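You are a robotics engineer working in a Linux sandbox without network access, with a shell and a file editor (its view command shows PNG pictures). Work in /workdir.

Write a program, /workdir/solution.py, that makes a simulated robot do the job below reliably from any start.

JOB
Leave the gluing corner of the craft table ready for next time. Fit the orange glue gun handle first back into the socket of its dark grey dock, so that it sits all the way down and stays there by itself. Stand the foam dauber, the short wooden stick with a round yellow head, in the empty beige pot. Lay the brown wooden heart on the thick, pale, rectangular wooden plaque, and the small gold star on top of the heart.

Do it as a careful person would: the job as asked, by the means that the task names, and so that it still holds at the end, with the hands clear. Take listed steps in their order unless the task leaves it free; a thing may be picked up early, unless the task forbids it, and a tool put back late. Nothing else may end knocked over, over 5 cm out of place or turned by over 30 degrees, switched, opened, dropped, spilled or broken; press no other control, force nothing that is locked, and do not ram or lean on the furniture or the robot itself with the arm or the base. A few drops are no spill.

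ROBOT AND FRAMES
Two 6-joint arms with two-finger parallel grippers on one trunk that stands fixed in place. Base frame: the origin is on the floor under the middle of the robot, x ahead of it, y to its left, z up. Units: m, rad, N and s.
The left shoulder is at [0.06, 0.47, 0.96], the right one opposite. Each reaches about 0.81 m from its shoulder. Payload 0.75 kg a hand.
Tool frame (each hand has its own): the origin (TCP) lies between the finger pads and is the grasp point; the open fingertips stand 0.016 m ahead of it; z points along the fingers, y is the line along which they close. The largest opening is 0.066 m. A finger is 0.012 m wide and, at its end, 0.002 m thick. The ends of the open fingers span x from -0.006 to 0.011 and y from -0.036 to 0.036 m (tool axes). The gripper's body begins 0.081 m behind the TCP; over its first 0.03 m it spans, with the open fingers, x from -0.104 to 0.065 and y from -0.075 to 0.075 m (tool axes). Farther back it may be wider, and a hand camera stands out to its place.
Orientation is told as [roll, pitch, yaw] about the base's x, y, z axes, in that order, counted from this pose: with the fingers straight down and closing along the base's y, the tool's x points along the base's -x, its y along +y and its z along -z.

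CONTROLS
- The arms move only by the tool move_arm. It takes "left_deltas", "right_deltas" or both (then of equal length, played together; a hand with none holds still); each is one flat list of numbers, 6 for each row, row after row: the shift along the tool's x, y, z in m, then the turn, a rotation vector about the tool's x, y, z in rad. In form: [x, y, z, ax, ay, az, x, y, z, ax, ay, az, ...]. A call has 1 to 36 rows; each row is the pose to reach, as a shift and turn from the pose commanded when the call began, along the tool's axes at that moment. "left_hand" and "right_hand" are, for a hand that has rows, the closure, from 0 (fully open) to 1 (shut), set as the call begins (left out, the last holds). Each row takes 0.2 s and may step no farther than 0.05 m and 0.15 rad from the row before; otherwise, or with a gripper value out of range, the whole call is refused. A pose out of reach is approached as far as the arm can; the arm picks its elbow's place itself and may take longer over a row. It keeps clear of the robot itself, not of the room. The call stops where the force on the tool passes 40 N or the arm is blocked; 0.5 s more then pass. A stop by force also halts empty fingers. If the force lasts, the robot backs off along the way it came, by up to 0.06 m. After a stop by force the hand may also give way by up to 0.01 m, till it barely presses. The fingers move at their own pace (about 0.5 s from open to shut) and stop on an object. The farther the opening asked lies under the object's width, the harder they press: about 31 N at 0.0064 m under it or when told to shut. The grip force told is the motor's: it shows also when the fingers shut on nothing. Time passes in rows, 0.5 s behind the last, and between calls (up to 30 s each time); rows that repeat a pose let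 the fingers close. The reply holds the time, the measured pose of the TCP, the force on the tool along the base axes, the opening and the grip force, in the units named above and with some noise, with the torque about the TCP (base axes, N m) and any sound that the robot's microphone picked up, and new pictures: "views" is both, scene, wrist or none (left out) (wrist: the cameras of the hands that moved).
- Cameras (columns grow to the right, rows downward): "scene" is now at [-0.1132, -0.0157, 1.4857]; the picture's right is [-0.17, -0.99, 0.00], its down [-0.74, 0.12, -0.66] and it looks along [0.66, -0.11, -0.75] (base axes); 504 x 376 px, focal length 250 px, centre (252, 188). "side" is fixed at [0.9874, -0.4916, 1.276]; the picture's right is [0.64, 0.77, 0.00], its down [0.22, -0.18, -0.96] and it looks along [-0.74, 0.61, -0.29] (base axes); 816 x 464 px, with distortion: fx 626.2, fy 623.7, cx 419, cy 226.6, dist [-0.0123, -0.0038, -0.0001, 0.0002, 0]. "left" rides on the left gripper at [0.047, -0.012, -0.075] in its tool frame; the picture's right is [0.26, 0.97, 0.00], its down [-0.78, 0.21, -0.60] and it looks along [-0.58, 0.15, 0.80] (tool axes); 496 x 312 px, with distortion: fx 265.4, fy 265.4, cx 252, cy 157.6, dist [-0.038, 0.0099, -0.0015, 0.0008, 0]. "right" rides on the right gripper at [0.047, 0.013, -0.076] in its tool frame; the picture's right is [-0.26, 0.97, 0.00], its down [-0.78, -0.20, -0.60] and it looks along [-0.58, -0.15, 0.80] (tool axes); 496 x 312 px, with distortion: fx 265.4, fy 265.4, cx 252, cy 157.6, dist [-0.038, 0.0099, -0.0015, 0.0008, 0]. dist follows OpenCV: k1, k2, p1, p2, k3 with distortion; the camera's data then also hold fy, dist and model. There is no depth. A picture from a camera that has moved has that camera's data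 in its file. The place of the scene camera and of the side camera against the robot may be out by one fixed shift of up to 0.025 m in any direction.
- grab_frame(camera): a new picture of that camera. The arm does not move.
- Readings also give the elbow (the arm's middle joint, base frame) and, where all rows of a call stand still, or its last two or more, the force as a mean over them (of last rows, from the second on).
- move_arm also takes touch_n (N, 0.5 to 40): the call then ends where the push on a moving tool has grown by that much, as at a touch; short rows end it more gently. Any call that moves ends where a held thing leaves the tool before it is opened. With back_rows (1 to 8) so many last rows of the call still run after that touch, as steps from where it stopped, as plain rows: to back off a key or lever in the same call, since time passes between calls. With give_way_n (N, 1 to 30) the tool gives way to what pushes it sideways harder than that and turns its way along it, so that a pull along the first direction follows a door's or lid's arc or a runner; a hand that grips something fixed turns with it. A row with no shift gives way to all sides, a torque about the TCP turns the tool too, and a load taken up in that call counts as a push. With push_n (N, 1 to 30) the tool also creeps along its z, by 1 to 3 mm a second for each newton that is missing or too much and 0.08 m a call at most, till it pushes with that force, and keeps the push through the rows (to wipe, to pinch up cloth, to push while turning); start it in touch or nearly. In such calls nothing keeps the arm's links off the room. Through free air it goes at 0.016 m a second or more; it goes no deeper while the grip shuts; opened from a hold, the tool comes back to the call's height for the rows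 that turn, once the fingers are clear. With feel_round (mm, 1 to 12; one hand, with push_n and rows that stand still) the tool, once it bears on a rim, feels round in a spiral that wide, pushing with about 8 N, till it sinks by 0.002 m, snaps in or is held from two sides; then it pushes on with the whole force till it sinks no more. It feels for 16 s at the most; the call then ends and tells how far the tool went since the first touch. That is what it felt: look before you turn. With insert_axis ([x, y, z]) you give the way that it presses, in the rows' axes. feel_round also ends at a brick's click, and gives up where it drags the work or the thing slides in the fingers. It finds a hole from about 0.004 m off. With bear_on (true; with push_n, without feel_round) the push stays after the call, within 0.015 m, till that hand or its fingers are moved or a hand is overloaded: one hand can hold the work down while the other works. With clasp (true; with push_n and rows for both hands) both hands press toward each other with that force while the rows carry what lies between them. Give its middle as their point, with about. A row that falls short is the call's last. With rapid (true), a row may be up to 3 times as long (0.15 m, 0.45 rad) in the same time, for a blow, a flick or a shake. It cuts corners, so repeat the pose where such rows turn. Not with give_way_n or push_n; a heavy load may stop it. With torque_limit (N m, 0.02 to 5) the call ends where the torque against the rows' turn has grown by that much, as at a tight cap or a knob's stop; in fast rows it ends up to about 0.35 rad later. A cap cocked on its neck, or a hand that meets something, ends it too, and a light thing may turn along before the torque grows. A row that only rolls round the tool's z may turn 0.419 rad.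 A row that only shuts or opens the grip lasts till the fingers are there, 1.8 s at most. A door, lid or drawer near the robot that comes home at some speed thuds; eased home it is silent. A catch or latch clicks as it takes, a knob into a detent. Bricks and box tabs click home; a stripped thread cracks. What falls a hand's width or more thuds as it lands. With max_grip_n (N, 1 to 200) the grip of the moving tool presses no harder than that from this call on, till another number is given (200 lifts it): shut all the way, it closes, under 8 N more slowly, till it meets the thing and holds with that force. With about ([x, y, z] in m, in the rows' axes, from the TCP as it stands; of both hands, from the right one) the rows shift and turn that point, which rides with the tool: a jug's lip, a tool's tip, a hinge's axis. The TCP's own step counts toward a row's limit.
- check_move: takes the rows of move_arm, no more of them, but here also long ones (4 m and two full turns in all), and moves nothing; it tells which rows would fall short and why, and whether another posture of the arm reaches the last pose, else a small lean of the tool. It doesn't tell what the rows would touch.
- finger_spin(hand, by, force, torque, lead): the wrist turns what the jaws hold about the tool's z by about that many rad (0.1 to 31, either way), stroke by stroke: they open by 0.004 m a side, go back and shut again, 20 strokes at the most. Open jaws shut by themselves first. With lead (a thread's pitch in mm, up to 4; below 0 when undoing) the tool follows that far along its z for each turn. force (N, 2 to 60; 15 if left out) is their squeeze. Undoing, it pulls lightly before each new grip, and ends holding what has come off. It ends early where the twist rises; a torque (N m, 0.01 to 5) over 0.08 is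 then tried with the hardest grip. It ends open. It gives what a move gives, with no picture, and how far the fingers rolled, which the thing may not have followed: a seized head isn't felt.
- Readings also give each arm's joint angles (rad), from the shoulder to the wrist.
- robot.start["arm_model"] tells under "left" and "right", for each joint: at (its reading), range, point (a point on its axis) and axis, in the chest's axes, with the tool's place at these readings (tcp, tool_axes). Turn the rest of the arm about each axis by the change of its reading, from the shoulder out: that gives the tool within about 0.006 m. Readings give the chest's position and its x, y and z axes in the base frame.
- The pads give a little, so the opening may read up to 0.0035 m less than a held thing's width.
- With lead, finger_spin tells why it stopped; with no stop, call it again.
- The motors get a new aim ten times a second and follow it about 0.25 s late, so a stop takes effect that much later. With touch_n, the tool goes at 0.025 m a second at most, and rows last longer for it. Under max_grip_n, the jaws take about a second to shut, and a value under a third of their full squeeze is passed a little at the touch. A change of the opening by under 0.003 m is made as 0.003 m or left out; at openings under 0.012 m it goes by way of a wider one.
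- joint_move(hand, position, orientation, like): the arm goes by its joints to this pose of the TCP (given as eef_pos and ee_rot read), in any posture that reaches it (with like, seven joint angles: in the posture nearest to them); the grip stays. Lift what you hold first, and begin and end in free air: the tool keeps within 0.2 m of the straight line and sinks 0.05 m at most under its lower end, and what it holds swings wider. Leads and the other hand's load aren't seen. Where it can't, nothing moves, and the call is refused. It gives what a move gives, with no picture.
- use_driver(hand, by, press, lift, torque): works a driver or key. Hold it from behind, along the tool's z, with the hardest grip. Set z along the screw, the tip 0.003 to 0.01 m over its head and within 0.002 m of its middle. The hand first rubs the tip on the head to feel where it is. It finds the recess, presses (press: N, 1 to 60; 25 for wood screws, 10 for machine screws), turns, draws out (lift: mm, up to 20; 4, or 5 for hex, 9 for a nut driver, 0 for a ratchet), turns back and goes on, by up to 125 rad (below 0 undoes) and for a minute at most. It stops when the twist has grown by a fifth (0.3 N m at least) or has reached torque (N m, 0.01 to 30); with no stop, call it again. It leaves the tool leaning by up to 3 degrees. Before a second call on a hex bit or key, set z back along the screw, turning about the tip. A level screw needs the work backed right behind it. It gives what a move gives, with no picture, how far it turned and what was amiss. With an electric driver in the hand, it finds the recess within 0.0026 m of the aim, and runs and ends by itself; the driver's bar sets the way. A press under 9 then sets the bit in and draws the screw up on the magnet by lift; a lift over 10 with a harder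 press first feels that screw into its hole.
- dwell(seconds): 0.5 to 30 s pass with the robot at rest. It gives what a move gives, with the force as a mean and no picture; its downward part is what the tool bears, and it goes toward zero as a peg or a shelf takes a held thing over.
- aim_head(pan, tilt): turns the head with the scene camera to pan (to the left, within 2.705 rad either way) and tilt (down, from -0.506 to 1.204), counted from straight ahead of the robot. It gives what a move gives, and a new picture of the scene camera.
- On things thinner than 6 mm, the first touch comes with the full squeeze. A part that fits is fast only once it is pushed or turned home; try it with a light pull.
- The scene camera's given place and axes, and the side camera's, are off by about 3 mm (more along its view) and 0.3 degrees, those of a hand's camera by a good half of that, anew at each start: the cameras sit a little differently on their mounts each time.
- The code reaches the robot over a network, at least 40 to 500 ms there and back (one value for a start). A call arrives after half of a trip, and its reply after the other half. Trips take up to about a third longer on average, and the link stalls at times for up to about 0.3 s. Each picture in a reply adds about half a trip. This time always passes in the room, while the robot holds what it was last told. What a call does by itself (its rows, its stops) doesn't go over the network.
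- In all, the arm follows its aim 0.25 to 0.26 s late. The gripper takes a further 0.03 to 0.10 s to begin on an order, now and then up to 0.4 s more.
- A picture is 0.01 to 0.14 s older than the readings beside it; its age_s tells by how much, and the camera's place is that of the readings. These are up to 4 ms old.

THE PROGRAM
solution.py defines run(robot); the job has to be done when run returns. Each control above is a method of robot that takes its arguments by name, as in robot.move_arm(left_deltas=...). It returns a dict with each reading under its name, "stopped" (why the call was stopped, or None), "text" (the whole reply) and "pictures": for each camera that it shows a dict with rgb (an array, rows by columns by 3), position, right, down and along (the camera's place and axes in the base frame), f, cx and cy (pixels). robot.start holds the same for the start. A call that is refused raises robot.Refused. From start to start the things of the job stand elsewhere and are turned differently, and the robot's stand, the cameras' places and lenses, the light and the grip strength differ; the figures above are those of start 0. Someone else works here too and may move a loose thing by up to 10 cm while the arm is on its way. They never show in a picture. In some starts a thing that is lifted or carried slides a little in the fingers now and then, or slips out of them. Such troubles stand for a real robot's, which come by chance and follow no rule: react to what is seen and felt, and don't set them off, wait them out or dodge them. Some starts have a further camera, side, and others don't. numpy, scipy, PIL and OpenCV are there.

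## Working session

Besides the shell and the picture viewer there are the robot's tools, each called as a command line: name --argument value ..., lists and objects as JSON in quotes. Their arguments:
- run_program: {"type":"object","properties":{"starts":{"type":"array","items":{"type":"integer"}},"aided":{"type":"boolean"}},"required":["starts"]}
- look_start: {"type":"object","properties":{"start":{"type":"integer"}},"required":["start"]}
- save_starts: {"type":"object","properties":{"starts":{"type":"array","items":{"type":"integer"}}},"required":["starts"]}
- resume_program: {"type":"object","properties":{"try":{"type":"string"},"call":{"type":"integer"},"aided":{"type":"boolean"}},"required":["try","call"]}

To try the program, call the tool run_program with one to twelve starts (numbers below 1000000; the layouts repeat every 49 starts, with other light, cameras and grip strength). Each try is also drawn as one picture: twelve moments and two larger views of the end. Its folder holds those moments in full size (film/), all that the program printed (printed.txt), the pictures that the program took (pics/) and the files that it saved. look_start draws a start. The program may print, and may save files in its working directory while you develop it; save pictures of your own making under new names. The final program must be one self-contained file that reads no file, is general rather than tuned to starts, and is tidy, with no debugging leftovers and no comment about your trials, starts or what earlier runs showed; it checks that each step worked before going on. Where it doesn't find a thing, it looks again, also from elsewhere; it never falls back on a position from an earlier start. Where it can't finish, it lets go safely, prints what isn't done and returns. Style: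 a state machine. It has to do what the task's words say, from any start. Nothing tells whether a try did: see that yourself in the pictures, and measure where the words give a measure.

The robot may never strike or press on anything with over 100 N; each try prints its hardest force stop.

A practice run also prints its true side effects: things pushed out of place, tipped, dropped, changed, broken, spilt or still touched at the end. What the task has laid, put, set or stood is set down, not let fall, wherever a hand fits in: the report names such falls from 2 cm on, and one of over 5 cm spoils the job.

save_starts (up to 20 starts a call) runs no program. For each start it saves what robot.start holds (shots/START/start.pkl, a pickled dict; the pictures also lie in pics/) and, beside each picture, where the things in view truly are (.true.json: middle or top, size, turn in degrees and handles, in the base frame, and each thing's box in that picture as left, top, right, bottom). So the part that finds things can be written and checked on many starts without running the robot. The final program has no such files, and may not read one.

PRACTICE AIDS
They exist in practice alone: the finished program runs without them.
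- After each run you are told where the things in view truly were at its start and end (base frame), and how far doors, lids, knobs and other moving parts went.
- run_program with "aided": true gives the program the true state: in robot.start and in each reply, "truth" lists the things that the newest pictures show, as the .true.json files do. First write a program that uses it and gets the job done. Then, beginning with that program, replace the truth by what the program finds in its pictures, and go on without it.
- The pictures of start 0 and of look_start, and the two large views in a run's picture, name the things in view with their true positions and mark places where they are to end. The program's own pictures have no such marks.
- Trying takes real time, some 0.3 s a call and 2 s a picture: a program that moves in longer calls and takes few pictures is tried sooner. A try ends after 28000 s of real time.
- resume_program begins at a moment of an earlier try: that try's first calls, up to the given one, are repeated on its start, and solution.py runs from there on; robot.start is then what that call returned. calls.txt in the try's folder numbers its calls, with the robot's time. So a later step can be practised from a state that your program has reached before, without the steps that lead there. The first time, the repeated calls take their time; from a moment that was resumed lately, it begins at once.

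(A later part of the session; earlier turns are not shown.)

```bash
cd /workdir; for s in 34 37; do echo == $s; grep -B17 -A12 -m1 "PRINT LOWER" runs/023_start$s/log.txt | grep -v SEE | sed -E 's/  */ /g' | cut -c1-150; done; echo == 29; grep -B12 -A12 -m1 "PRINT LOWER" runs/023_start29/log.txt | sed -E 's/ \|(doc|hea|pot|dau|pla|sta)[^|]*//g; s/  */ /g' | cut -c1-150; grep -E "POT|pot" runs/023_start37/log.txt | grep -oE "^ *[0-9]+ SEE \w+|\|(POT|pot)[^|]*" | paste - - | awk '{split($NF,a,","); if (substr(a[1],2)+0>3 || $4 ~ /\?/ && $5>50) print}'
```

```text
== 34
 56 t145 r to [ 540.9 -35.9 1026. ] err [-1.8 3. -4.8] 0.9deg F [ 0 -1 4] w 66.0
 58 HOLD 0.76 -> 0.76 d0.0,0.0 0.0s ERR [-0.9 -0.1 0.9] yaw -0 tilt [0.8 1.8] 1
 59 t149 l to [ 601.3 98.4 1046.5] err [ 1.1 -1.7 2.5] 0.5deg F [ 18 -13 -3] w 37.5
 60 t154 r to [ 410. 41.8 1034.9] err [ 2.1 1.8 11.2] 1.6deg F [10 16 0] w 66.0
 62 HOLD 0.69 -> 0.69 d0.0,0.0 2.0s ERR [-0.7 0.7 1.4] yaw -0 tilt [-0.5 0.2] 1
 63 t160 l to [ 597.7 98.3 1033.9] err [-2.2 -1.4 -2. ] 0.3deg F [ 22 -18 1] w 37.5
 64 t162 l to [ 598.3 99.4 1037.3] err [-1.6 -0.3 1.4] 0.2deg F [-17 13 -6] w 37.5
 66 HOLD 0.76 -> 0.76 d0.0,0.0 0.0s ERR [-0.7 0.5 0.8] yaw -0 tilt [0.1 0.1] 0
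 67 t166 l to [ 601.2 100.5 1026.3] err [ 1.5 0.7 -4.5] 0.5deg F [ 4 -2 3] w 37.5
 68 t169 l to [ 599.2 100.2 1033.8] err [-0.5 0.4 3. ] 0.2deg F [ 14 -11 -5] w 37.3
 69 t172 l to [ 602.2 99.9 1025.9] err [ 2.4 0.1 12.1] 1.4deg F [ 8 -6 13] w 37.3
PRINT LOWER: the gun has caught on the rim
RECOVER (265s) gun
 70 t175 l to [ 602.6 100.4 1049. ] err [0.4 0.5 1.7] 0.2deg F [-10 6 -8] w 37.3
CARRY (270s) gun
 71 t180 r to [ 298.7 -471.9 1195.7] err [-5.9 -2. -0. ] 1.0deg F [12 2 10] w 66.0
 72 t181 l to [ 600. 99.4 1044. ] err [ 0.2 -0.4 -3.6] 0.4deg F [-21 17 -10] w 37.3
LOWER (280s) gun
 74 t189 r to [ 616.7 -41.2 1046.4] err [-1.3 0.2 -9.8] 1.2deg F [-20 -11 -1] w 66.0
 76 HOLD 0.73 -> 0.73 d0.0,0.0 0.0s ERR [-0.2 0.3 1. ] yaw -1 tilt [1.4 2.5] 3
 77 t195 l to [ 599.4 99.6 1040.9] err [-0.3 -0.1 -3.4] 0.6deg F [-6 7 -2] w 37.0
 78 t197 r to [ 618.8 -41.4 1055.3] err [ 0.6 -0.1 -1.1] 0.4deg F [-2 -1 -8] w 66.0
== 37
 67 t201 r to [ 539.7 -31.9 1028.9] err [-0.5 2.8 -2.1] 0.7deg F [-20 -11 2] w 66.0
 69 HOLD 0.51 -> 0.76 d6.6,1.0 1.7s ERR [-0.2 -0.6 0.5] yaw -0 tilt [1.1 3.7] 3
 70 t211 l to [ 604.7 102.6 1040.1] err [-1.8 -1.3 -2.2] 0.7deg F [ 4 -2 2] w 37.1
 72 t218 r to [ 403. 46.1 1026.1] err [-2.3 1.8 3. ] 0.6deg F [ -9 -18 -4] w 66.0
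 74 HOLD 0.65 -> 0.65 d0.0,0.0 2.2s ERR [-0.8 0.2 0.4] yaw 0 tilt [ 0.3 -0.9] 2
 75 t225 l to [ 607. 103.5 1034.4] err [-0.2 -0.7 -0.3] 0.4deg F [10 -9 4] w 37.1
 77 HOLD 0.63 -> 0.69 d3.3,1.5 5.3s ERR [-4.3 -0.7 3.4] yaw 2 tilt [-0.5 0.1] 1
 78 t236 l to [ 609.2 105.4 1024.9] err [-1.7 0.8 -2.7] 0.5deg F [-17 11 -4] w 37.1
 79 t241 l to [ 611.4 106. 1025.9] err [ 0.5 1.4 -1.7] 0.3deg F [-23 16 -6] w 37.1
 80 t243 l to [ 612. 104.6 1026.5] err [ 1. 0. -1.1] 0.2deg F [-10 8 -4] w 37.1
 81 t245 l to [ 612.6 103.3 1024.6] err [ 1.4 -1.2 14.2] 1.8deg F [ 19 -14 8] w 37.1
PRINT LOWER: the gun has caught on the rim
RECOVER (385s) gun
 82 t249 l to [ 612.3 102.6 1041.6] err [-0.2 -0.7 -3. ] 0.2deg F [-10 7 -2] w 37.2
CARRY (392s) gun
 83 t254 r to [ 300.1 -472. 1197.4] err [-4.5 -1.9 1.7] 1.6deg F [13 1 11] w 66.0
 84 t257 l to [ 609.9 103.1 1041.9] err [-1.1 -1.5 -2.8] 0.3deg F [-11 8 -6] w 37.2
LOWER (406s) gun
 86 t265 r to [ 619.8 -104.3 1056.7] err [ 3.2 -2.5 -1.2] 0.7deg F [-9 -6 1] w 66.0
 88 HOLD 0.70 -> 0.70 d0.0,0.0 1.9s ERR [ 0.3 -0.5 1.6] yaw 1 tilt [-0.2 0.9] 1
 89 t272 l to [ 610. 106.4 1043.1] err [1.3 1.3 2.2] 0.2deg F [-16 13 -12] w 37.2
 91 t280 r to [ 405.8 44.3 1026.7] err [0.3 0.1 3.5] 1.0deg F [ 7 10 -3] w 66.0
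== 29
CARRY (212s) gun
 55 t158 l to [ 608.3 150. 1044.1] err [-0.5 -0.6 -0.9] 0.5deg F [-21 13 -9] w 36.5
LOWER (219s) gun
 57 t165 r to [ 525.1 -21.2 1055.6] err [-0.6 3.1 -4.3] 0.8deg F [-14 -19 -3] w 66.0
 58 SEE right 0.4s |DOC 81 73 88 d0.9,0.1 |GUN 59 76 99 d4.1,1.9|dau 31 73 97 d0.7,0.4
 59 SEE left 0.1s |DOC? 0 0 0 d0.2,0.0 |GUN 38 73 23 d0.2,0.2
 59 HOLD 0.64 -> 0.64 d0.0,0.0 1.8s ERR [ 0.2 -0.6 1.7] yaw -0 tilt [-0.4 2. ] 1
 60 t172 l to [ 609.3 149.1 1040.9] err [ 0.4 -0.3 0.2] 0.3deg F [-24 17 -12] w 36.5
 62 t179 r to [ 414.7 93.2 1024. ] err [-1.8 1.5 1.2] 1.1deg F [1 2 5] w 66.0
 63 SEE right 0.1s |DOC 80 71 86 d0.9,0.1 |GUN 58 58 69 d0.9,0.5
 64 SEE left 0.1s |DOC? 0 0 0 d0.0,0.0 |GUN? 37 32 22 d0.0,0.0
 64 HOLD 0.37 -> 0.51 d11.6,3.1 4.1s ERR [ 6.2 0.7 -2.4] yaw 1 tilt [-1.8 -2.2] 2
PRINT LOWER: the pictures do not show how the gun is held
RECOVER (263s) gun
 65 t189 l to [ 608.4 146.4 1049.9] err [-1. -0.5 -4. ] 0.5deg F [-10 8 -3] w 36.5
CARRY (274s) gun
 66 t195 r to [ 301.2 -475.8 1200.9] err [-3.4 -5.9 5.1] 1.6deg F [12 1 10] w 66.0
 67 t198 l to [ 607.5 149. 1042.7] err [ 1.8 -2.1 -11.2] 0.7deg F [ 8 -8 2] w 36.5
LOWER (287s) gun
 69 t206 r to [ 626.3 -55.8 1053.3] err [ 0.5 -1.1 -4.9] 0.6deg F [-18 -10 0] w 66.0
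 70 SEE right 0.4s |DOC 87 66 94 d0.3,0.0 |GUN? 69 15 99 d0.3,0.1|pot 32 53 65 d0.6,0.3
 71 SEE left 0.1s |DOC? 0 0 0 d0.0,0.0 |GUN 35 74 23 d0.6,0.5
 71 HOLD 0.31 -> 0.72 d10.5,4.0 2.2s ERR [ 0.3 -0.4 1.9] yaw -0 tilt [3.6 1.5] 4
 72 t214 l to [ 606.4 150.2 1054.1] err [-1.7 0.3 8. ] 0.6deg F [ 22 -14 2] w 36.5
 73 t217 l to [ 607.5 149.3 1052.1] err [-0.5 -0.5 5.9] 0.8deg F [-1 -1 3] w 36.5
    6 SEE left	|POT 99 71 99 d10.4,4.3 
    9 SEE right	|POT? 0 0 0 d6.2,0.4 
   14 SEE left	|pot 71 69 99 d76.7,7.8 
```

```bash
cd /workdir; ls; wc -l src/*; ls dev; cat dev/build.sh; cat dev/ed.py
```

```text
dev
pics
runs
shots
solution.py
src
start0
   215 src/p1_geometry.py
   329 src/p2_shapes.py
   220 src/p3_pictures.py
   499 src/p4_world.py
   373 src/p5_planning.py
   148 src/p6_motion.py
   435 src/p7_job.py
  2219 total
base_exp.py
build.sh
col.py
col2.py
crop.py
draw.py
dry.py
e30.py
e31.py
e32.py
ed.py
err0.py
err1.py
exp1.py
exp2.py
fake.py
fing.py
fing2.py
fit0.py
fm.pkl
fr.py
fr0.py
fr1.py
fr2.py
fr3.py
fr4.py
g.pkl
gt.py
hand0.py
hold.py
hr.py
hr2.py
ih.py
kin.py
lag5.py
lag6.py
lag7.py
lg.sh
lib.py
mont.py
mv.py
plan0.py
plan1.py
plan2.py
plan3.py
plan4.py
plan5.py
regress.py
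rel.py
rep.py
rt.py
sceneT.pkl
st1.py
st2.py
summ.py
t1.py
tr.py
up1.py
up2.py
vis0.py
vis1.py
vis2.py
watchdog.py
why.py
wrap.py
x_drop.py
x_flat.py
x_gun.py
x_heart.py
x_res.py
#!/bin/bash
cd /workdir; cat src/p[1-9]*.py > solution.py
if [ "$1" != final ]; then cat dev/wrap.py >> solution.py; [ -n "$1" ] && cat "$1" >> solution.py; fi
python -c "import ast;ast.parse(open('solution.py').read())" && wc -l solution.py
def ed(part,*pairs):
    import glob
    p=glob.glob('/workdir/src/p%d*.py'%part)[0] if isinstance(part,int) else part; s=open(p).read()
    for a,b in zip(pairs[::2],pairs[1::2]):
        assert s.count(a)==1,(p,s.count(a),a[:70]); s=s.replace(a,b)
    open(p,'w').write(s)
def cut(part,start,end,new):
    import glob
    p=glob.glob('/workdir/src/p%d*.py'%part)[0] if isinstance(part,int) else part; s=open(p).read()
    assert s.count(start)==1,(s.count(start),start); i=s.index(start); j=s.index(end,i+1) if end else len(s)
    open(p,'w').write(s[:i]+new+s[j:])
```

```bash
cd /workdir; cat src/p4_world.py
```

```text
# ---------------------------------------------------------------------------------- the filter

BLOCKS = [(side, part) for side in SIDES for part in ('joints', 'flex', 'mount')] + ['scene', *SHAPES]
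SLOT = {block: np.arange(6 * k, 6 * k + 6) for k, block in enumerate(BLOCKS)}
STATES = 6 * len(BLOCKS)
IDENTITY = np.eye(4)


def spread(shifts, degrees):
    """The covariance of a pose from its standard deviations."""
    return np.diag(np.r_[np.broadcast_to(shifts, 3), np.broadcast_to(degrees, 3) * DEG] ** 2)


FLEX = spread(0.0008, 0.2)
NEWLY_FOUND = spread((0.015, 0.015, 0.0004), (0.3, 0.3, 12))
TUMBLED = spread((0.015, 0.015, 0.008), 12)
SET_DOWN = spread((0.003, 0.003, 0.0015), (1.2, 1.2, 4))
IN_FINGERS = spread((0.002, 0.0008, 0.002), (2.5, 5, 2.5))

# The three edges of a finger that its own camera sees against the room.
FINGER_EDGES = np.array([((0.0058, 0.0001, 0.0159), (0.0008, 0.0001, 0.0159)),
                         ((-0.0039, 0.0007, 0.0098), (-0.0176, 0.0045, -0.0289)),
                         ((0.0092, 0.0052, 0.0096), (0.0162, 0.0198, -0.0246))])


class Evidence(namedtuple('Evidence', 'share edges colour')):
    """The share of a thing's outline in view, and the shares of that and of its colours that a picture bears out."""

    @property
    def score(self):
        return self.edges * (0.55 + 0.45 * self.colour)

    def is_plain(self, name):
        """Whether it is beyond doubt; the grain of the wood can mimic the star's short edges."""
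        return self.share > 0.5 and self.edges > (0.55 if name == 'star' else 0.45)


# Under the first score a thing is gone; over the second it is seen; over the third it is accepted at a new place.
SCORES = {'dock': (0.25, 0.40, 0.52), 'gun': (0.22, 0.38, 0.52), 'heart': (0.25, 0.42, 0.56), 'pot': (0.25, 0.42, 0.52),
          'dauber': (0.25, 0.42, 0.52), 'plaque': (0.20, 0.35, 0.48), 'star': (0.20, 0.36, 0.50)}


def read_pose(reply, side):
    T = shift(reply[f'{side}_eef_pos'])
    T[:3, :3] = Rotation.from_euler('xyz', reply[f'{side}_ee_rot']).as_matrix()
    return T @ FINGERS_DOWN


class World:
    """The true poses of hands, cameras and things, as far as readings and pictures tell them.

    An arm's state is an offset for each joint, a small flex of the tool that fades as the arm moves,
    and the error of its camera's mount. A thing's state nudges a base pose, on the table or in a hand.
    """

    def __init__(self, start):
        self.x, self.P = np.zeros(STATES), np.zeros((STATES, STATES))
        self.base, self.holder, self.known, self.confirmed = {}, {}, set(), set()
        self.q, self.opening, self.table_look, self.overview = {}, {}, {}, None
        self.reset('scene', spread(0.013, 0.4))
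        for side in SIDES:
            self.reset((side, 'joints'), np.diag(np.radians([1.2, 0.8, 0.8, 3.2, 1.0, 3.0]) ** 2))
            self.reset((side, 'flex'), FLEX)
            self.reset((side, 'mount'), spread(0.0018, 0.25))
        self.read(start)
        self.mount = {side: inv(read_pose(start, side)) @ View(side, start['pictures'][side]).given for side in SIDES}

    def fork(self):
        twin = copy.copy(self)
        for field in ('x', 'P', 'base', 'holder', 'known'):
            setattr(twin, field, getattr(self, field).copy())
        return twin

    def reset(self, block, covariance):
        slot = SLOT[block]
        self.x[slot] = self.P[slot] = self.P[:, slot] = 0
        self.loosen(block, covariance)

    def loosen(self, block, covariance):
        self.P[np.ix_(SLOT[block], SLOT[block])] += covariance

    def read(self, reply):
        """Takes in the arms' readings."""
        for side in SIDES:
            q = joint_angles(side, read_pose(reply, side))
            travel = norm(q - self.q.get(side, q))
            kept, flex = math.exp(-travel / 0.5), SLOT[side, 'flex']
            self.x[flex] *= kept
            self.P[flex] *= kept
            self.P[:, flex] *= kept
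            self.loosen((side, 'flex'), (1 - kept ** 2) * FLEX)
            self.loosen((side, 'joints'), travel * (0.05 * DEG) ** 2 * np.eye(6))
            self.q[side], self.opening[side] = q, reply[f'{side}_grip_width']

    # Poses, at the present state or at another one.

    def joints(self, side):
        return self.q[side] + self.x[SLOT[side, 'joints']]

    def tool(self, side, x=None):
        x = self.x if x is None else x
        return tool_pose(side, self.q[side] + x[SLOT[side, 'joints']]) @ nudge(IDENTITY, x[SLOT[side, 'flex']])

    def readings_for(self, side, tool):
        """The joint readings at which the tool truly has this pose."""
        unflexed = tool @ inv(nudge(IDENTITY, self.x[SLOT[side, 'flex']]))
        return joint_angles(side, unflexed) - self.x[SLOT[side, 'joints']]

    def camera(self, view, x):
        if view.camera == 'scene':
            return nudge(view.given, x[SLOT['scene']])
        side = view.camera
        return self.tool(side, x) @ nudge(inv(tool_pose(side, self.q[side])) @ view.given, x[SLOT[side, 'mount']])

    def in_hand(self, name):
        return nudge(self.base[name], self.x[SLOT[name]])

    def thing(self, name, x=None):
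        x = self.x if x is None else x
        T = nudge(self.base[name], x[SLOT[name]])
        return self.tool(self.holder[name], x) @ T if name in self.holder else T

    def things(self, without=()):
        """The poses of the things that aren't held, also of those that have gone missing from there."""
        return {name: self.thing(name) for name in self.base if name not in without and name not in self.holder}

    def is_mapped(self):
        """Whether the places of all the tall things are sure."""
        return all(self.is_sure(name) for name, shape in SHAPES.items() if shape.height > 0.05)

    def is_sure(self, name):
        return name in self.holder or name in self.known & self.confirmed

    def arm(self, side, with_load=False):
        load = [(SHAPES[name].solids, self.thing(name)) for name in self.holder if self.holder[name] == side]
        return arm_parts(side, self.joints(side), self.opening[side]) + (load if with_load else [])

    def jacobian(self, pose_at, blocks):
        J, here = np.zeros((6, STATES)), pose_at(self.x)
        for k in np.concatenate([SLOT[block] for block in blocks if block in SLOT]):
            x = self.x.copy()
            x[k] += 1e-4
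            J[:, k] = difference(pose_at(x), here) / 1e-4
        return J

    def thing_jacobian(self, name):
        side = self.holder.get(name)
        return self.jacobian(lambda x: self.thing(name, x), [name, (side, 'joints'), (side, 'flex')])

    def camera_jacobian(self, view):
        blocks = [view.camera] + [(view.camera, part) for part in ('joints', 'flex', 'mount')]
        return self.jacobian(lambda x: self.camera(view, x), blocks)

    # What happens to things.

    def put(self, name, pose, covariance):
        self.holder.pop(name, None)
        self.base[name] = pose
        self.known.add(name)
        self.reset(name, covariance)

    def hold(self, name, side, in_hand):
        self.put(name, in_hand, np.zeros((6, 6)))
        self.holder[name] = side
        self.may_slide(name, 1.0)

    def may_slide(self, name, scale):
        """Allows for a held thing having shifted or turned about the fingertips."""
        lever = np.eye(6)
        lever[:3, 3:] = np.cross(np.eye(3), self.in_hand(name)[:3, 3] - PAD).T
        self.loosen(name, scale ** 2 * lever @ IN_FINGERS @ lever.T)

    # Pictures.

    def prepare(self, view):
        """Sets a view's pose, masks the robot in it and samples the table's colour."""
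        view.pose = self.camera(view, self.x)
        view.blocked[:] = 0
        for side in SIDES:
            doubt = math.sqrt(self.P[(SLOT[side, 'joints'][3],) * 2]) * 0.3 + 0.006
            parts = self.arm(side)
            if side == view.camera:
                parts = [(FINGER_BODY, T) for T in finger_poses(self.tool(side), self.opening[side])]
                doubt = 0.0012 + 2 * math.sqrt(self.P[(SLOT[side, 'mount'][0],) * 2])
            for body, T in parts:
                for frame in body.frames:
                    view.block(apply(T, frame), min(doubt / view.pixel_size(T[:3, 3]), 30))
        table = self.table_points(0.012, 0.012)
        table = table[self.unhidden(view, table)]
        self.table_look[view.camera] = view.sample_table(table, self.table_look.get(view.camera))

    def table_points(self, step, margin):
        """Points on the free part of the table's corner, or all over the work area while the dock is unknown."""
        points = grid(*WORK_AREA, step) + TABLE * Z
        if 'dock' not in self.known:
            return points
        local = apply(inv(self.thing('dock')), points)
        return points[(CORNER.gaps(local) < -margin) & (FITTINGS.gaps(local) > margin)]

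    def unhidden(self, view, points, owner=None):
        """Which points of a thing, or of the table, show. A held thing is near the camera and gets a margin."""
        shown = view.shows(points)
        for name in self.known:
            T = inv(self.thing(name))
            margin = 0.003 if self.holder.get(name) == view.camera and name != owner else -0.0008
            if shown.any():
                shown[shown] = ~SHAPES[name].solids.hides(apply(T, view.eye), apply(T, points[shown]), margin)
        return shown

    def outline(self, view, name):
        """A thing's visible edge samples, in its own frame, and their share of all that could show from there."""
        T, shape = self.thing(name), SHAPES[name]
        eye = apply(inv(T), view.eye)
        points, directions = shape.contour(eye)
        shown, covered = self.unhidden(view, apply(T, points), name), shape.solids.hides(eye, points)
        if CONTAINER.get(name) in self.known:
            into = inv(self.thing(CONTAINER[name])) @ T
            if norm(into[:2, 3]) < 0.03 and into[2, 2] > 0.9:
                container, inside = SHAPES[CONTAINER[name]], apply(into, points)
                covered |= container.solids.hides(apply(into, eye), inside) | (inside[:, 2] < container.height)
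                shown &= ~covered
        return points[shown], directions[shown], shown.sum() / max((~covered).sum(), 1)

    def evidence(self, view, name):
        T, shape = self.thing(name), SHAPES[name]
        points, directions, share = self.outline(view, name)
        if len(points) < 8:
            return Evidence(0.0, 0.0, 0.0)
        points = apply(T, points)
        offsets, strengths = view.find_edges(view.project(points), view.across(points, directions @ T[:3, :3].T)[0], 2)
        tolerance = max(0.9, 0.0008 / view.pixel_size(points.mean(0)))
        edges = np.mean(view.sureness(strengths) * np.exp(-(offsets / tolerance) ** 4))
        spots = apply(T, shape.spot)
        shown = self.unhidden(view, spots + unit(view.eye - spots) * shape.spot_depth[:, None], name)
        shown &= np.bincount(shape.spot_colour, shown)[shape.spot_colour] > 1
        colour = view.colour_fit(spots[shown], shape.spot_colour[shown], np.zeros((1, 3)))[0] if shown.any() else 0.6
        return Evidence(share, edges, colour)

    def is_gone(self, view, name, share=0.6):
        """Whether a thing is plainly missing from a view that should show this share of it."""
        evidence = self.evidence(view, name)
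        return evidence.share > share and evidence.score < SCORES[name][0]

    def correct(self, prior, J, errors, weights, scale):
        """One robust step from the present state toward the measured errors; returns the information used."""
        step = np.zeros(STATES)
        for _ in range(4):
            weighted = J.T * (weights / (1 + ((errors - J @ step) / scale) ** 2) ** 2)
            information = weighted @ J
            step = np.linalg.solve(np.eye(STATES) + self.P @ information, self.P @ weighted @ errors + prior - self.x)
        self.x = self.x + step
        return information

    def settle_on(self, information):
        self.P = np.linalg.solve(np.eye(STATES) + self.P @ information, self.P)
        self.P = (self.P + self.P.T) / 2

    @staticmethod
    def edge_rows(view, points, directions, pose, pose_jacobian, camera_jacobian):
        """Pixels and normals of edge samples given in a moving frame, and how the state shifts them."""
        points = apply(pose, points)
        normals, rates = view.across(points, directions @ pose[:3, :3].T)
        J = (np.c_[rates, np.cross(points - pose[:3, 3], rates)] @ pose_jacobian
             - np.c_[rates, np.cross(points - view.eye, rates)] @ camera_jacobian)
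        return view.project(points), normals, J

    def fit(self, view, names, reaches, prior=None):
        """Updates the state from the edges of these things, seeking them within ever smaller reaches."""
        prior = self.x.copy() if prior is None else prior
        camera, moves = self.camera_jacobian(view), {name: self.thing_jacobian(name) for name in names}
        information = np.zeros((STATES, STATES))
        for count, reach in enumerate(reaches):
            view.pose = self.camera(view, self.x)
            if count % 3 == 0:
                outlines = {name: self.outline(view, name)[:2] for name in names}
            rows = [self.edge_rows(view, *outlines[name], self.thing(name), moves[name], camera) for name in names]
            if sum(len(row[0]) for row in rows) < 8:
                break
            pixels, normals, J = (np.concatenate(column) for column in zip(*rows))
            offsets, strengths = view.find_edges(pixels, normals, reach)
            information = self.correct(prior, J, offsets, 0.6 * view.sureness(strengths), 0.4 + 0.3 * reach)
        self.settle_on(information)
        view.pose = self.camera(view, self.x)

    def fit_fingers(self, view):
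        """Finds where a hand's camera sits from the edges of the open fingers."""
        side, prior = view.camera, self.x.copy()
        points = np.concatenate([np.linspace(a, b, count) for (a, b), count in zip(FINGER_EDGES, (4, 12, 12))])
        directions = np.repeat(unit(FINGER_EDGES[:, 1] - FINGER_EDGES[:, 0]), (4, 12, 12), 0)
        camera = self.camera_jacobian(view)
        moves = self.jacobian(lambda x: self.tool(side, x), [(side, 'joints'), (side, 'flex')])
        for reach in (14, 10, 7, 5, 3, 3):
            view.pose = self.camera(view, self.x)
            rows = [self.edge_rows(view, apply(T, points), directions @ T[:3, :3].T, self.tool(side), moves, camera)
                    for T in finger_poses(IDENTITY, self.opening[side])]
            pixels, normals, J = (np.concatenate(column) for column in zip(*rows))
            offsets = view.find_edges(pixels, normals, reach)[0]
            beside = [view.at(view.image, pixels + (offsets + d)[:, None] * normals).max(1) for d in (-4, 4)]
            clear = ((np.minimum(*beside) < 0.5) & (np.maximum(*beside) > 0.62)
                     & ((pixels > 8) & (pixels < view.size - 8)).all(1))
            information = self.correct(prior, J, offsets, 0.6 * clear, reach / 3)
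        self.settle_on(information)

    def align(self, view, names):
        """Where the camera's pose is much in doubt, brings the outlines of the things roughly onto the picture."""
        camera, prior = self.camera_jacobian(view), self.x.copy()
        outlines = [(name, *self.outline(view, name)[:2], self.thing_jacobian(name)) for name in names]
        outlines = [outline for outline in outlines if len(outline[1])]
        if not outlines:
            return

        def rows():
            """Two rows for each sample, one for either direction in the picture."""
            found = []
            for axis, (name, samples, _, moves) in itertools.product(view.pose[:3, :2].T, outlines):
                T = self.thing(name)
                found.append(self.edge_rows(view, samples, 0 * samples + axis @ T[:3, :3], T, moves, camera))
            return [np.concatenate(column) for column in zip(*found)]

        J = rows()[2]
        doubt = np.sqrt(np.median(((J @ self.P) * J).sum(1)))
        if doubt < 2.5:
            return
        points = np.vstack([apply(self.thing(name), samples) for name, samples, _, _ in outlines])
        directions = np.vstack([along @ self.thing(name)[:3, :3].T for name, _, along, _ in outlines])
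        fitting = view.overlay(points, directions, int(min(3.5 * doubt + 4, 75)), min(0.8 * doubt, 8) * DEG)
        for _ in range(3):
            pixels, normals, J = rows()
            self.correct(prior, J, ((np.vstack([fitting] * 2) - pixels) * normals).sum(1), 4.0 / len(J), 1e3)
            view.pose = self.camera(view, self.x)

    def track(self, view):
        """Refines the state from the known things in a view; returns those that it bears out."""
        names = sorted(name for name in self.known if self.outline(view, name)[2] > 0.15)
        start = self.fork()
        start.align(view, sorted(self.known - set(self.holder)))
        for _ in range(3):
            trial = start.fork()
            trial.fit(view, names, (6, 5, 4, 3, 2.5, 2, 2), self.x)
            seen = [name for name in names if trial.evidence(view, name).score > SCORES[name][1]]
            if seen == names or not seen:
                break
            names = seen
        if seen:
            self.x, self.P = trial.x, trial.P
        view.pose = self.camera(view, self.x)
        return set(seen)

    def borne_out(self, views, name):
        """The score of a thing over several views, each counting by how much of the thing it shows."""
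        for view in views:
            view.pose = self.camera(view, self.x)
        found = [self.evidence(view, name) for view in views]
        return sum(evidence.share * evidence.score for evidence in found) / max(sum(e.share for e in found), 0.3)

    def fit_afresh(self, view, name, doubt):
        """Fits a thing whose outline may be off by this distance."""
        reach = np.clip(doubt / view.pixel_size(self.thing(name)[:3, 3]), 2, 10)
        self.fit(view, [name], np.linspace(reach, 2, round(doubt / 0.00067)))

    def trials(self, view, name, poses, covariance, needed):
        """The states that result from fitting a thing at each of the poses, with their merits, if they score as needed.

        A thing that has been seen from close by is likelier to be where it was.
        """
        for pose in poses:
            trial = self.fork()
            trial.put(name, pose, covariance)
            trial.fit_afresh(view, name, 0.008 if covariance is TUMBLED else 0.004)
            evidence = trial.evidence(view, name)
            view.pose = self.camera(view, self.x)
            score = evidence.score - 0.07 * (covariance is TUMBLED)
            stays = name in self.confirmed and is_near(trial.thing(name), self.thing(name), 0.012, 15 * DEG)
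            shown = evidence.colour > 0.45 and evidence.share > 0.5 - 0.25 * stays
            if shown and score > needed and not trial.overlaps(name):
                yield score + 0.12 * stays, trial

    def adopt(self, trials):
        """Goes over to the trial of most merit; returns whether there is one."""
        if trials:
            vars(self).update(vars(max(trials, key=lambda option: option[0])[1]))
        return bool(trials)

    def overlaps(self, name):
        """Whether a thing would stand in the table, or inside another thing that is not made to take it."""
        points = apply(self.thing(name), SHAPES[name].solids.points)
        others = [other for other in self.known - set(self.holder) - {name}
                  if name != CONTAINER.get(other) and other != CONTAINER.get(name)]
        return (points[:, 2].min() < TABLE - 0.008
                or any(SHAPES[other].solids.gap(apply(inv(self.thing(other)), points)) < -0.004 for other in others))

    def unexplained(self, view, name, bearer, height):
        """The view without the edges of table and other things, or anything that covers a flat one at this height."""
        view = view.fork()
        for rim in TABLE_RIMS if 'dock' in self.known else ():
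            view.block(apply(self.thing('dock'), rim), 3)
        for other in self.known - {name}:
            T, shape = self.thing(other), SHAPES[other]
            higher = apply(T, shape.solids.corners)[:, 2].max() > height + 0.002
            if SHAPES[name].is_flat and higher and other != bearer and SUPPORT.get(other) != name:
                for frame in shape.solids.frames:
                    view.block(apply(T, frame), 1.5)
            elif not other == bearer == CONTAINER.get(name):
                points, directions, _ = self.outline(view, other)
                for point, direction in zip(points, directions):
                    view.block(apply(T, point + np.outer((-0.004, 0, 0.004), direction)), 1.5)
        return view

    def search(self, view, name, near=None, fallen=False):
        """Seeks a thing on the table, all over its corner or near a point, and on the things that can bear it."""
        shape, places = SHAPES[name], grid(*WORK_AREA, 0.004) + TABLE * Z
        if name != 'dock':
            places = self.table_points(0.003 if name == 'star' else 0.004, 0.008)
        if near is not None:
            places = places[norm(places[:, :2] - near[:2], axis=1) < 0.15]
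        places = places[view.shows(places + shape.height / 2 * Z)] - TABLE * Z
        surfaces = [(None, TABLE, places, NEWLY_FOUND)]
        for other, height in BEARERS.get(name, ()):
            if other in self.known and other not in self.holder:
                T = self.thing(other)
                below = apply(inv(T), places + (T[2, 3] + height - 0.002) * Z)
                gaps = SHAPES[other].solids.gaps(below)
                surfaces.append((other, T[2, 3] + height, places[gaps < 0], NEWLY_FOUND))
                if fallen and shape.is_flat:
                    leaning = places[(gaps > -0.004) & (gaps < shape.extent)]
                    surfaces.append((other, T[2, 3] + 0.6 * height, leaning, TUMBLED))
        if fallen and not shape.is_flat:
            surfaces.append((None, TABLE + 0.008, places, TUMBLED))
        trials, needed = [], SCORES[name][2]
        if name in self.known:
            needed = max(needed, self.evidence(view, name).score + 0.12)
            trials += self.trials(view, name, [self.thing(name)], NEWLY_FOUND, needed)
        for bearer, height, places, covariance in surfaces:
            if len(places):
                rest_of_view = self.unexplained(view, name, bearer, height)
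                for rest in shape.rests + shape.props * (bearer is None) if fallen else [IDENTITY]:
                    poses = rest_of_view.candidates(name, resting_poses(name, height, rest), places, 4 if bearer else 7)
                    trials += self.trials(rest_of_view, name, poses, covariance, needed)
        found = self.adopt(trials)
        view.pose = self.camera(view, self.x)
        return found

    def search_in_hand(self, views, name):
        """Seeks a held thing that has slid along the fingers or turned between them, in views taken together."""
        side, before = self.holder[name], self.thing(name)
        pivot, own_axis = self.tool(side) @ shift(PAD), self.in_hand(name)[:3, 2 if SHAPES[name].is_flat else 0]
        poses = [pivot @ turn(pitch * DEG * Y) @ turn(roll * DEG * own_axis) @ inv(pivot) @ before
                 for pitch in range(-42, 43, 3) for roll in range(-21, 22, 3)]
        slides = grid((-0.021, -0.021), (0.021, 0.021), 0.003) @ pivot[:3, [0, 2, 1]].T
        needed, trials = max(self.borne_out(views, name) + 0.04, SCORES[name][1]), []
        best_view = views[0] if self.outline(views[0], name)[2] > 0.3 and not SHAPES[name].is_flat else views[-1]
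        for pose in [before, *best_view.candidates(name, poses, slides, 10)]:
            trial = self.fork()
            trial.hold(name, side, inv(self.tool(side)) @ pose)
            trial.may_slide(name, 1.5)
            for view in views:
                trial.fit_afresh(view, name, 0.007)
            step = difference(trial.thing(name), before)
            merit = trial.borne_out(views, name) - 0.8 * norm(step[:3]) - 0.05 * norm(step[3:])
            trials += [(merit, trial)] * bool(merit > needed)
        return self.adopt(trials)

    def check_hold(self, views, name):
        """Whether the views, the hand's own last, bear out how a thing is held, if need be after a search."""
        for _ in range(2):
            if self.borne_out(views, name) > 0.72 or not self.search_in_hand(views, name):
                break
        return self.borne_out(views, name) > SCORES[name][2]

    def see(self, view, wanted, fallen=()):
        """Takes in a picture; returns the things seen. Wanted things, and those that are gone, are sought in it."""
        side = view.camera
        if side in SIDES and self.opening[side] > 0.05 and side not in self.holder.values():
            if self.P[(SLOT[side, 'mount'][0],) * 2] > 0.0003 ** 2:
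                self.fit_fingers(view)
        for name in self.known - set(self.holder):
            self.loosen(name, spread((0.0002, 0.0002, 0), (0, 0, 0.1)))
        self.prepare(view)
        seen = self.track(view)
        for name in [name for name in SHAPES if name not in self.holder]:
            doubtful, near = name in wanted, None
            if name in self.known:
                evidence = self.evidence(view, name)
                doubtful = evidence.share > 0.25 if name in wanted else self.is_gone(view, name)
                if name in seen:
                    doubtful = doubtful and (name in fallen or name not in self.confirmed) and evidence.score < 0.7
                near = self.thing(name)[:3, 3] if name in self.confirmed | seen else None
            if doubtful and self.search(view, name, near, name in fallen):
                seen.add(name)
        if side == 'scene' and not self.holder:
            self.overview = view
        return seen

    def bare_spots(self, name):
        """Where a thing may be put for a while: where it is, and where the overview shows nothing unknown."""
        view, around = self.overview, np.vstack([0.02 * circle(Z, 6), 0.04 * circle(Z, 12)])
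        places = self.table_points(0.025, 0.04)
        bare = view.mean_of(view.colour_maps(), list(COLOURS).index('pale'), around, places)
        return [np.r_[self.thing(name)[:2, 3], TABLE], *places[bare > 0.6]]
```

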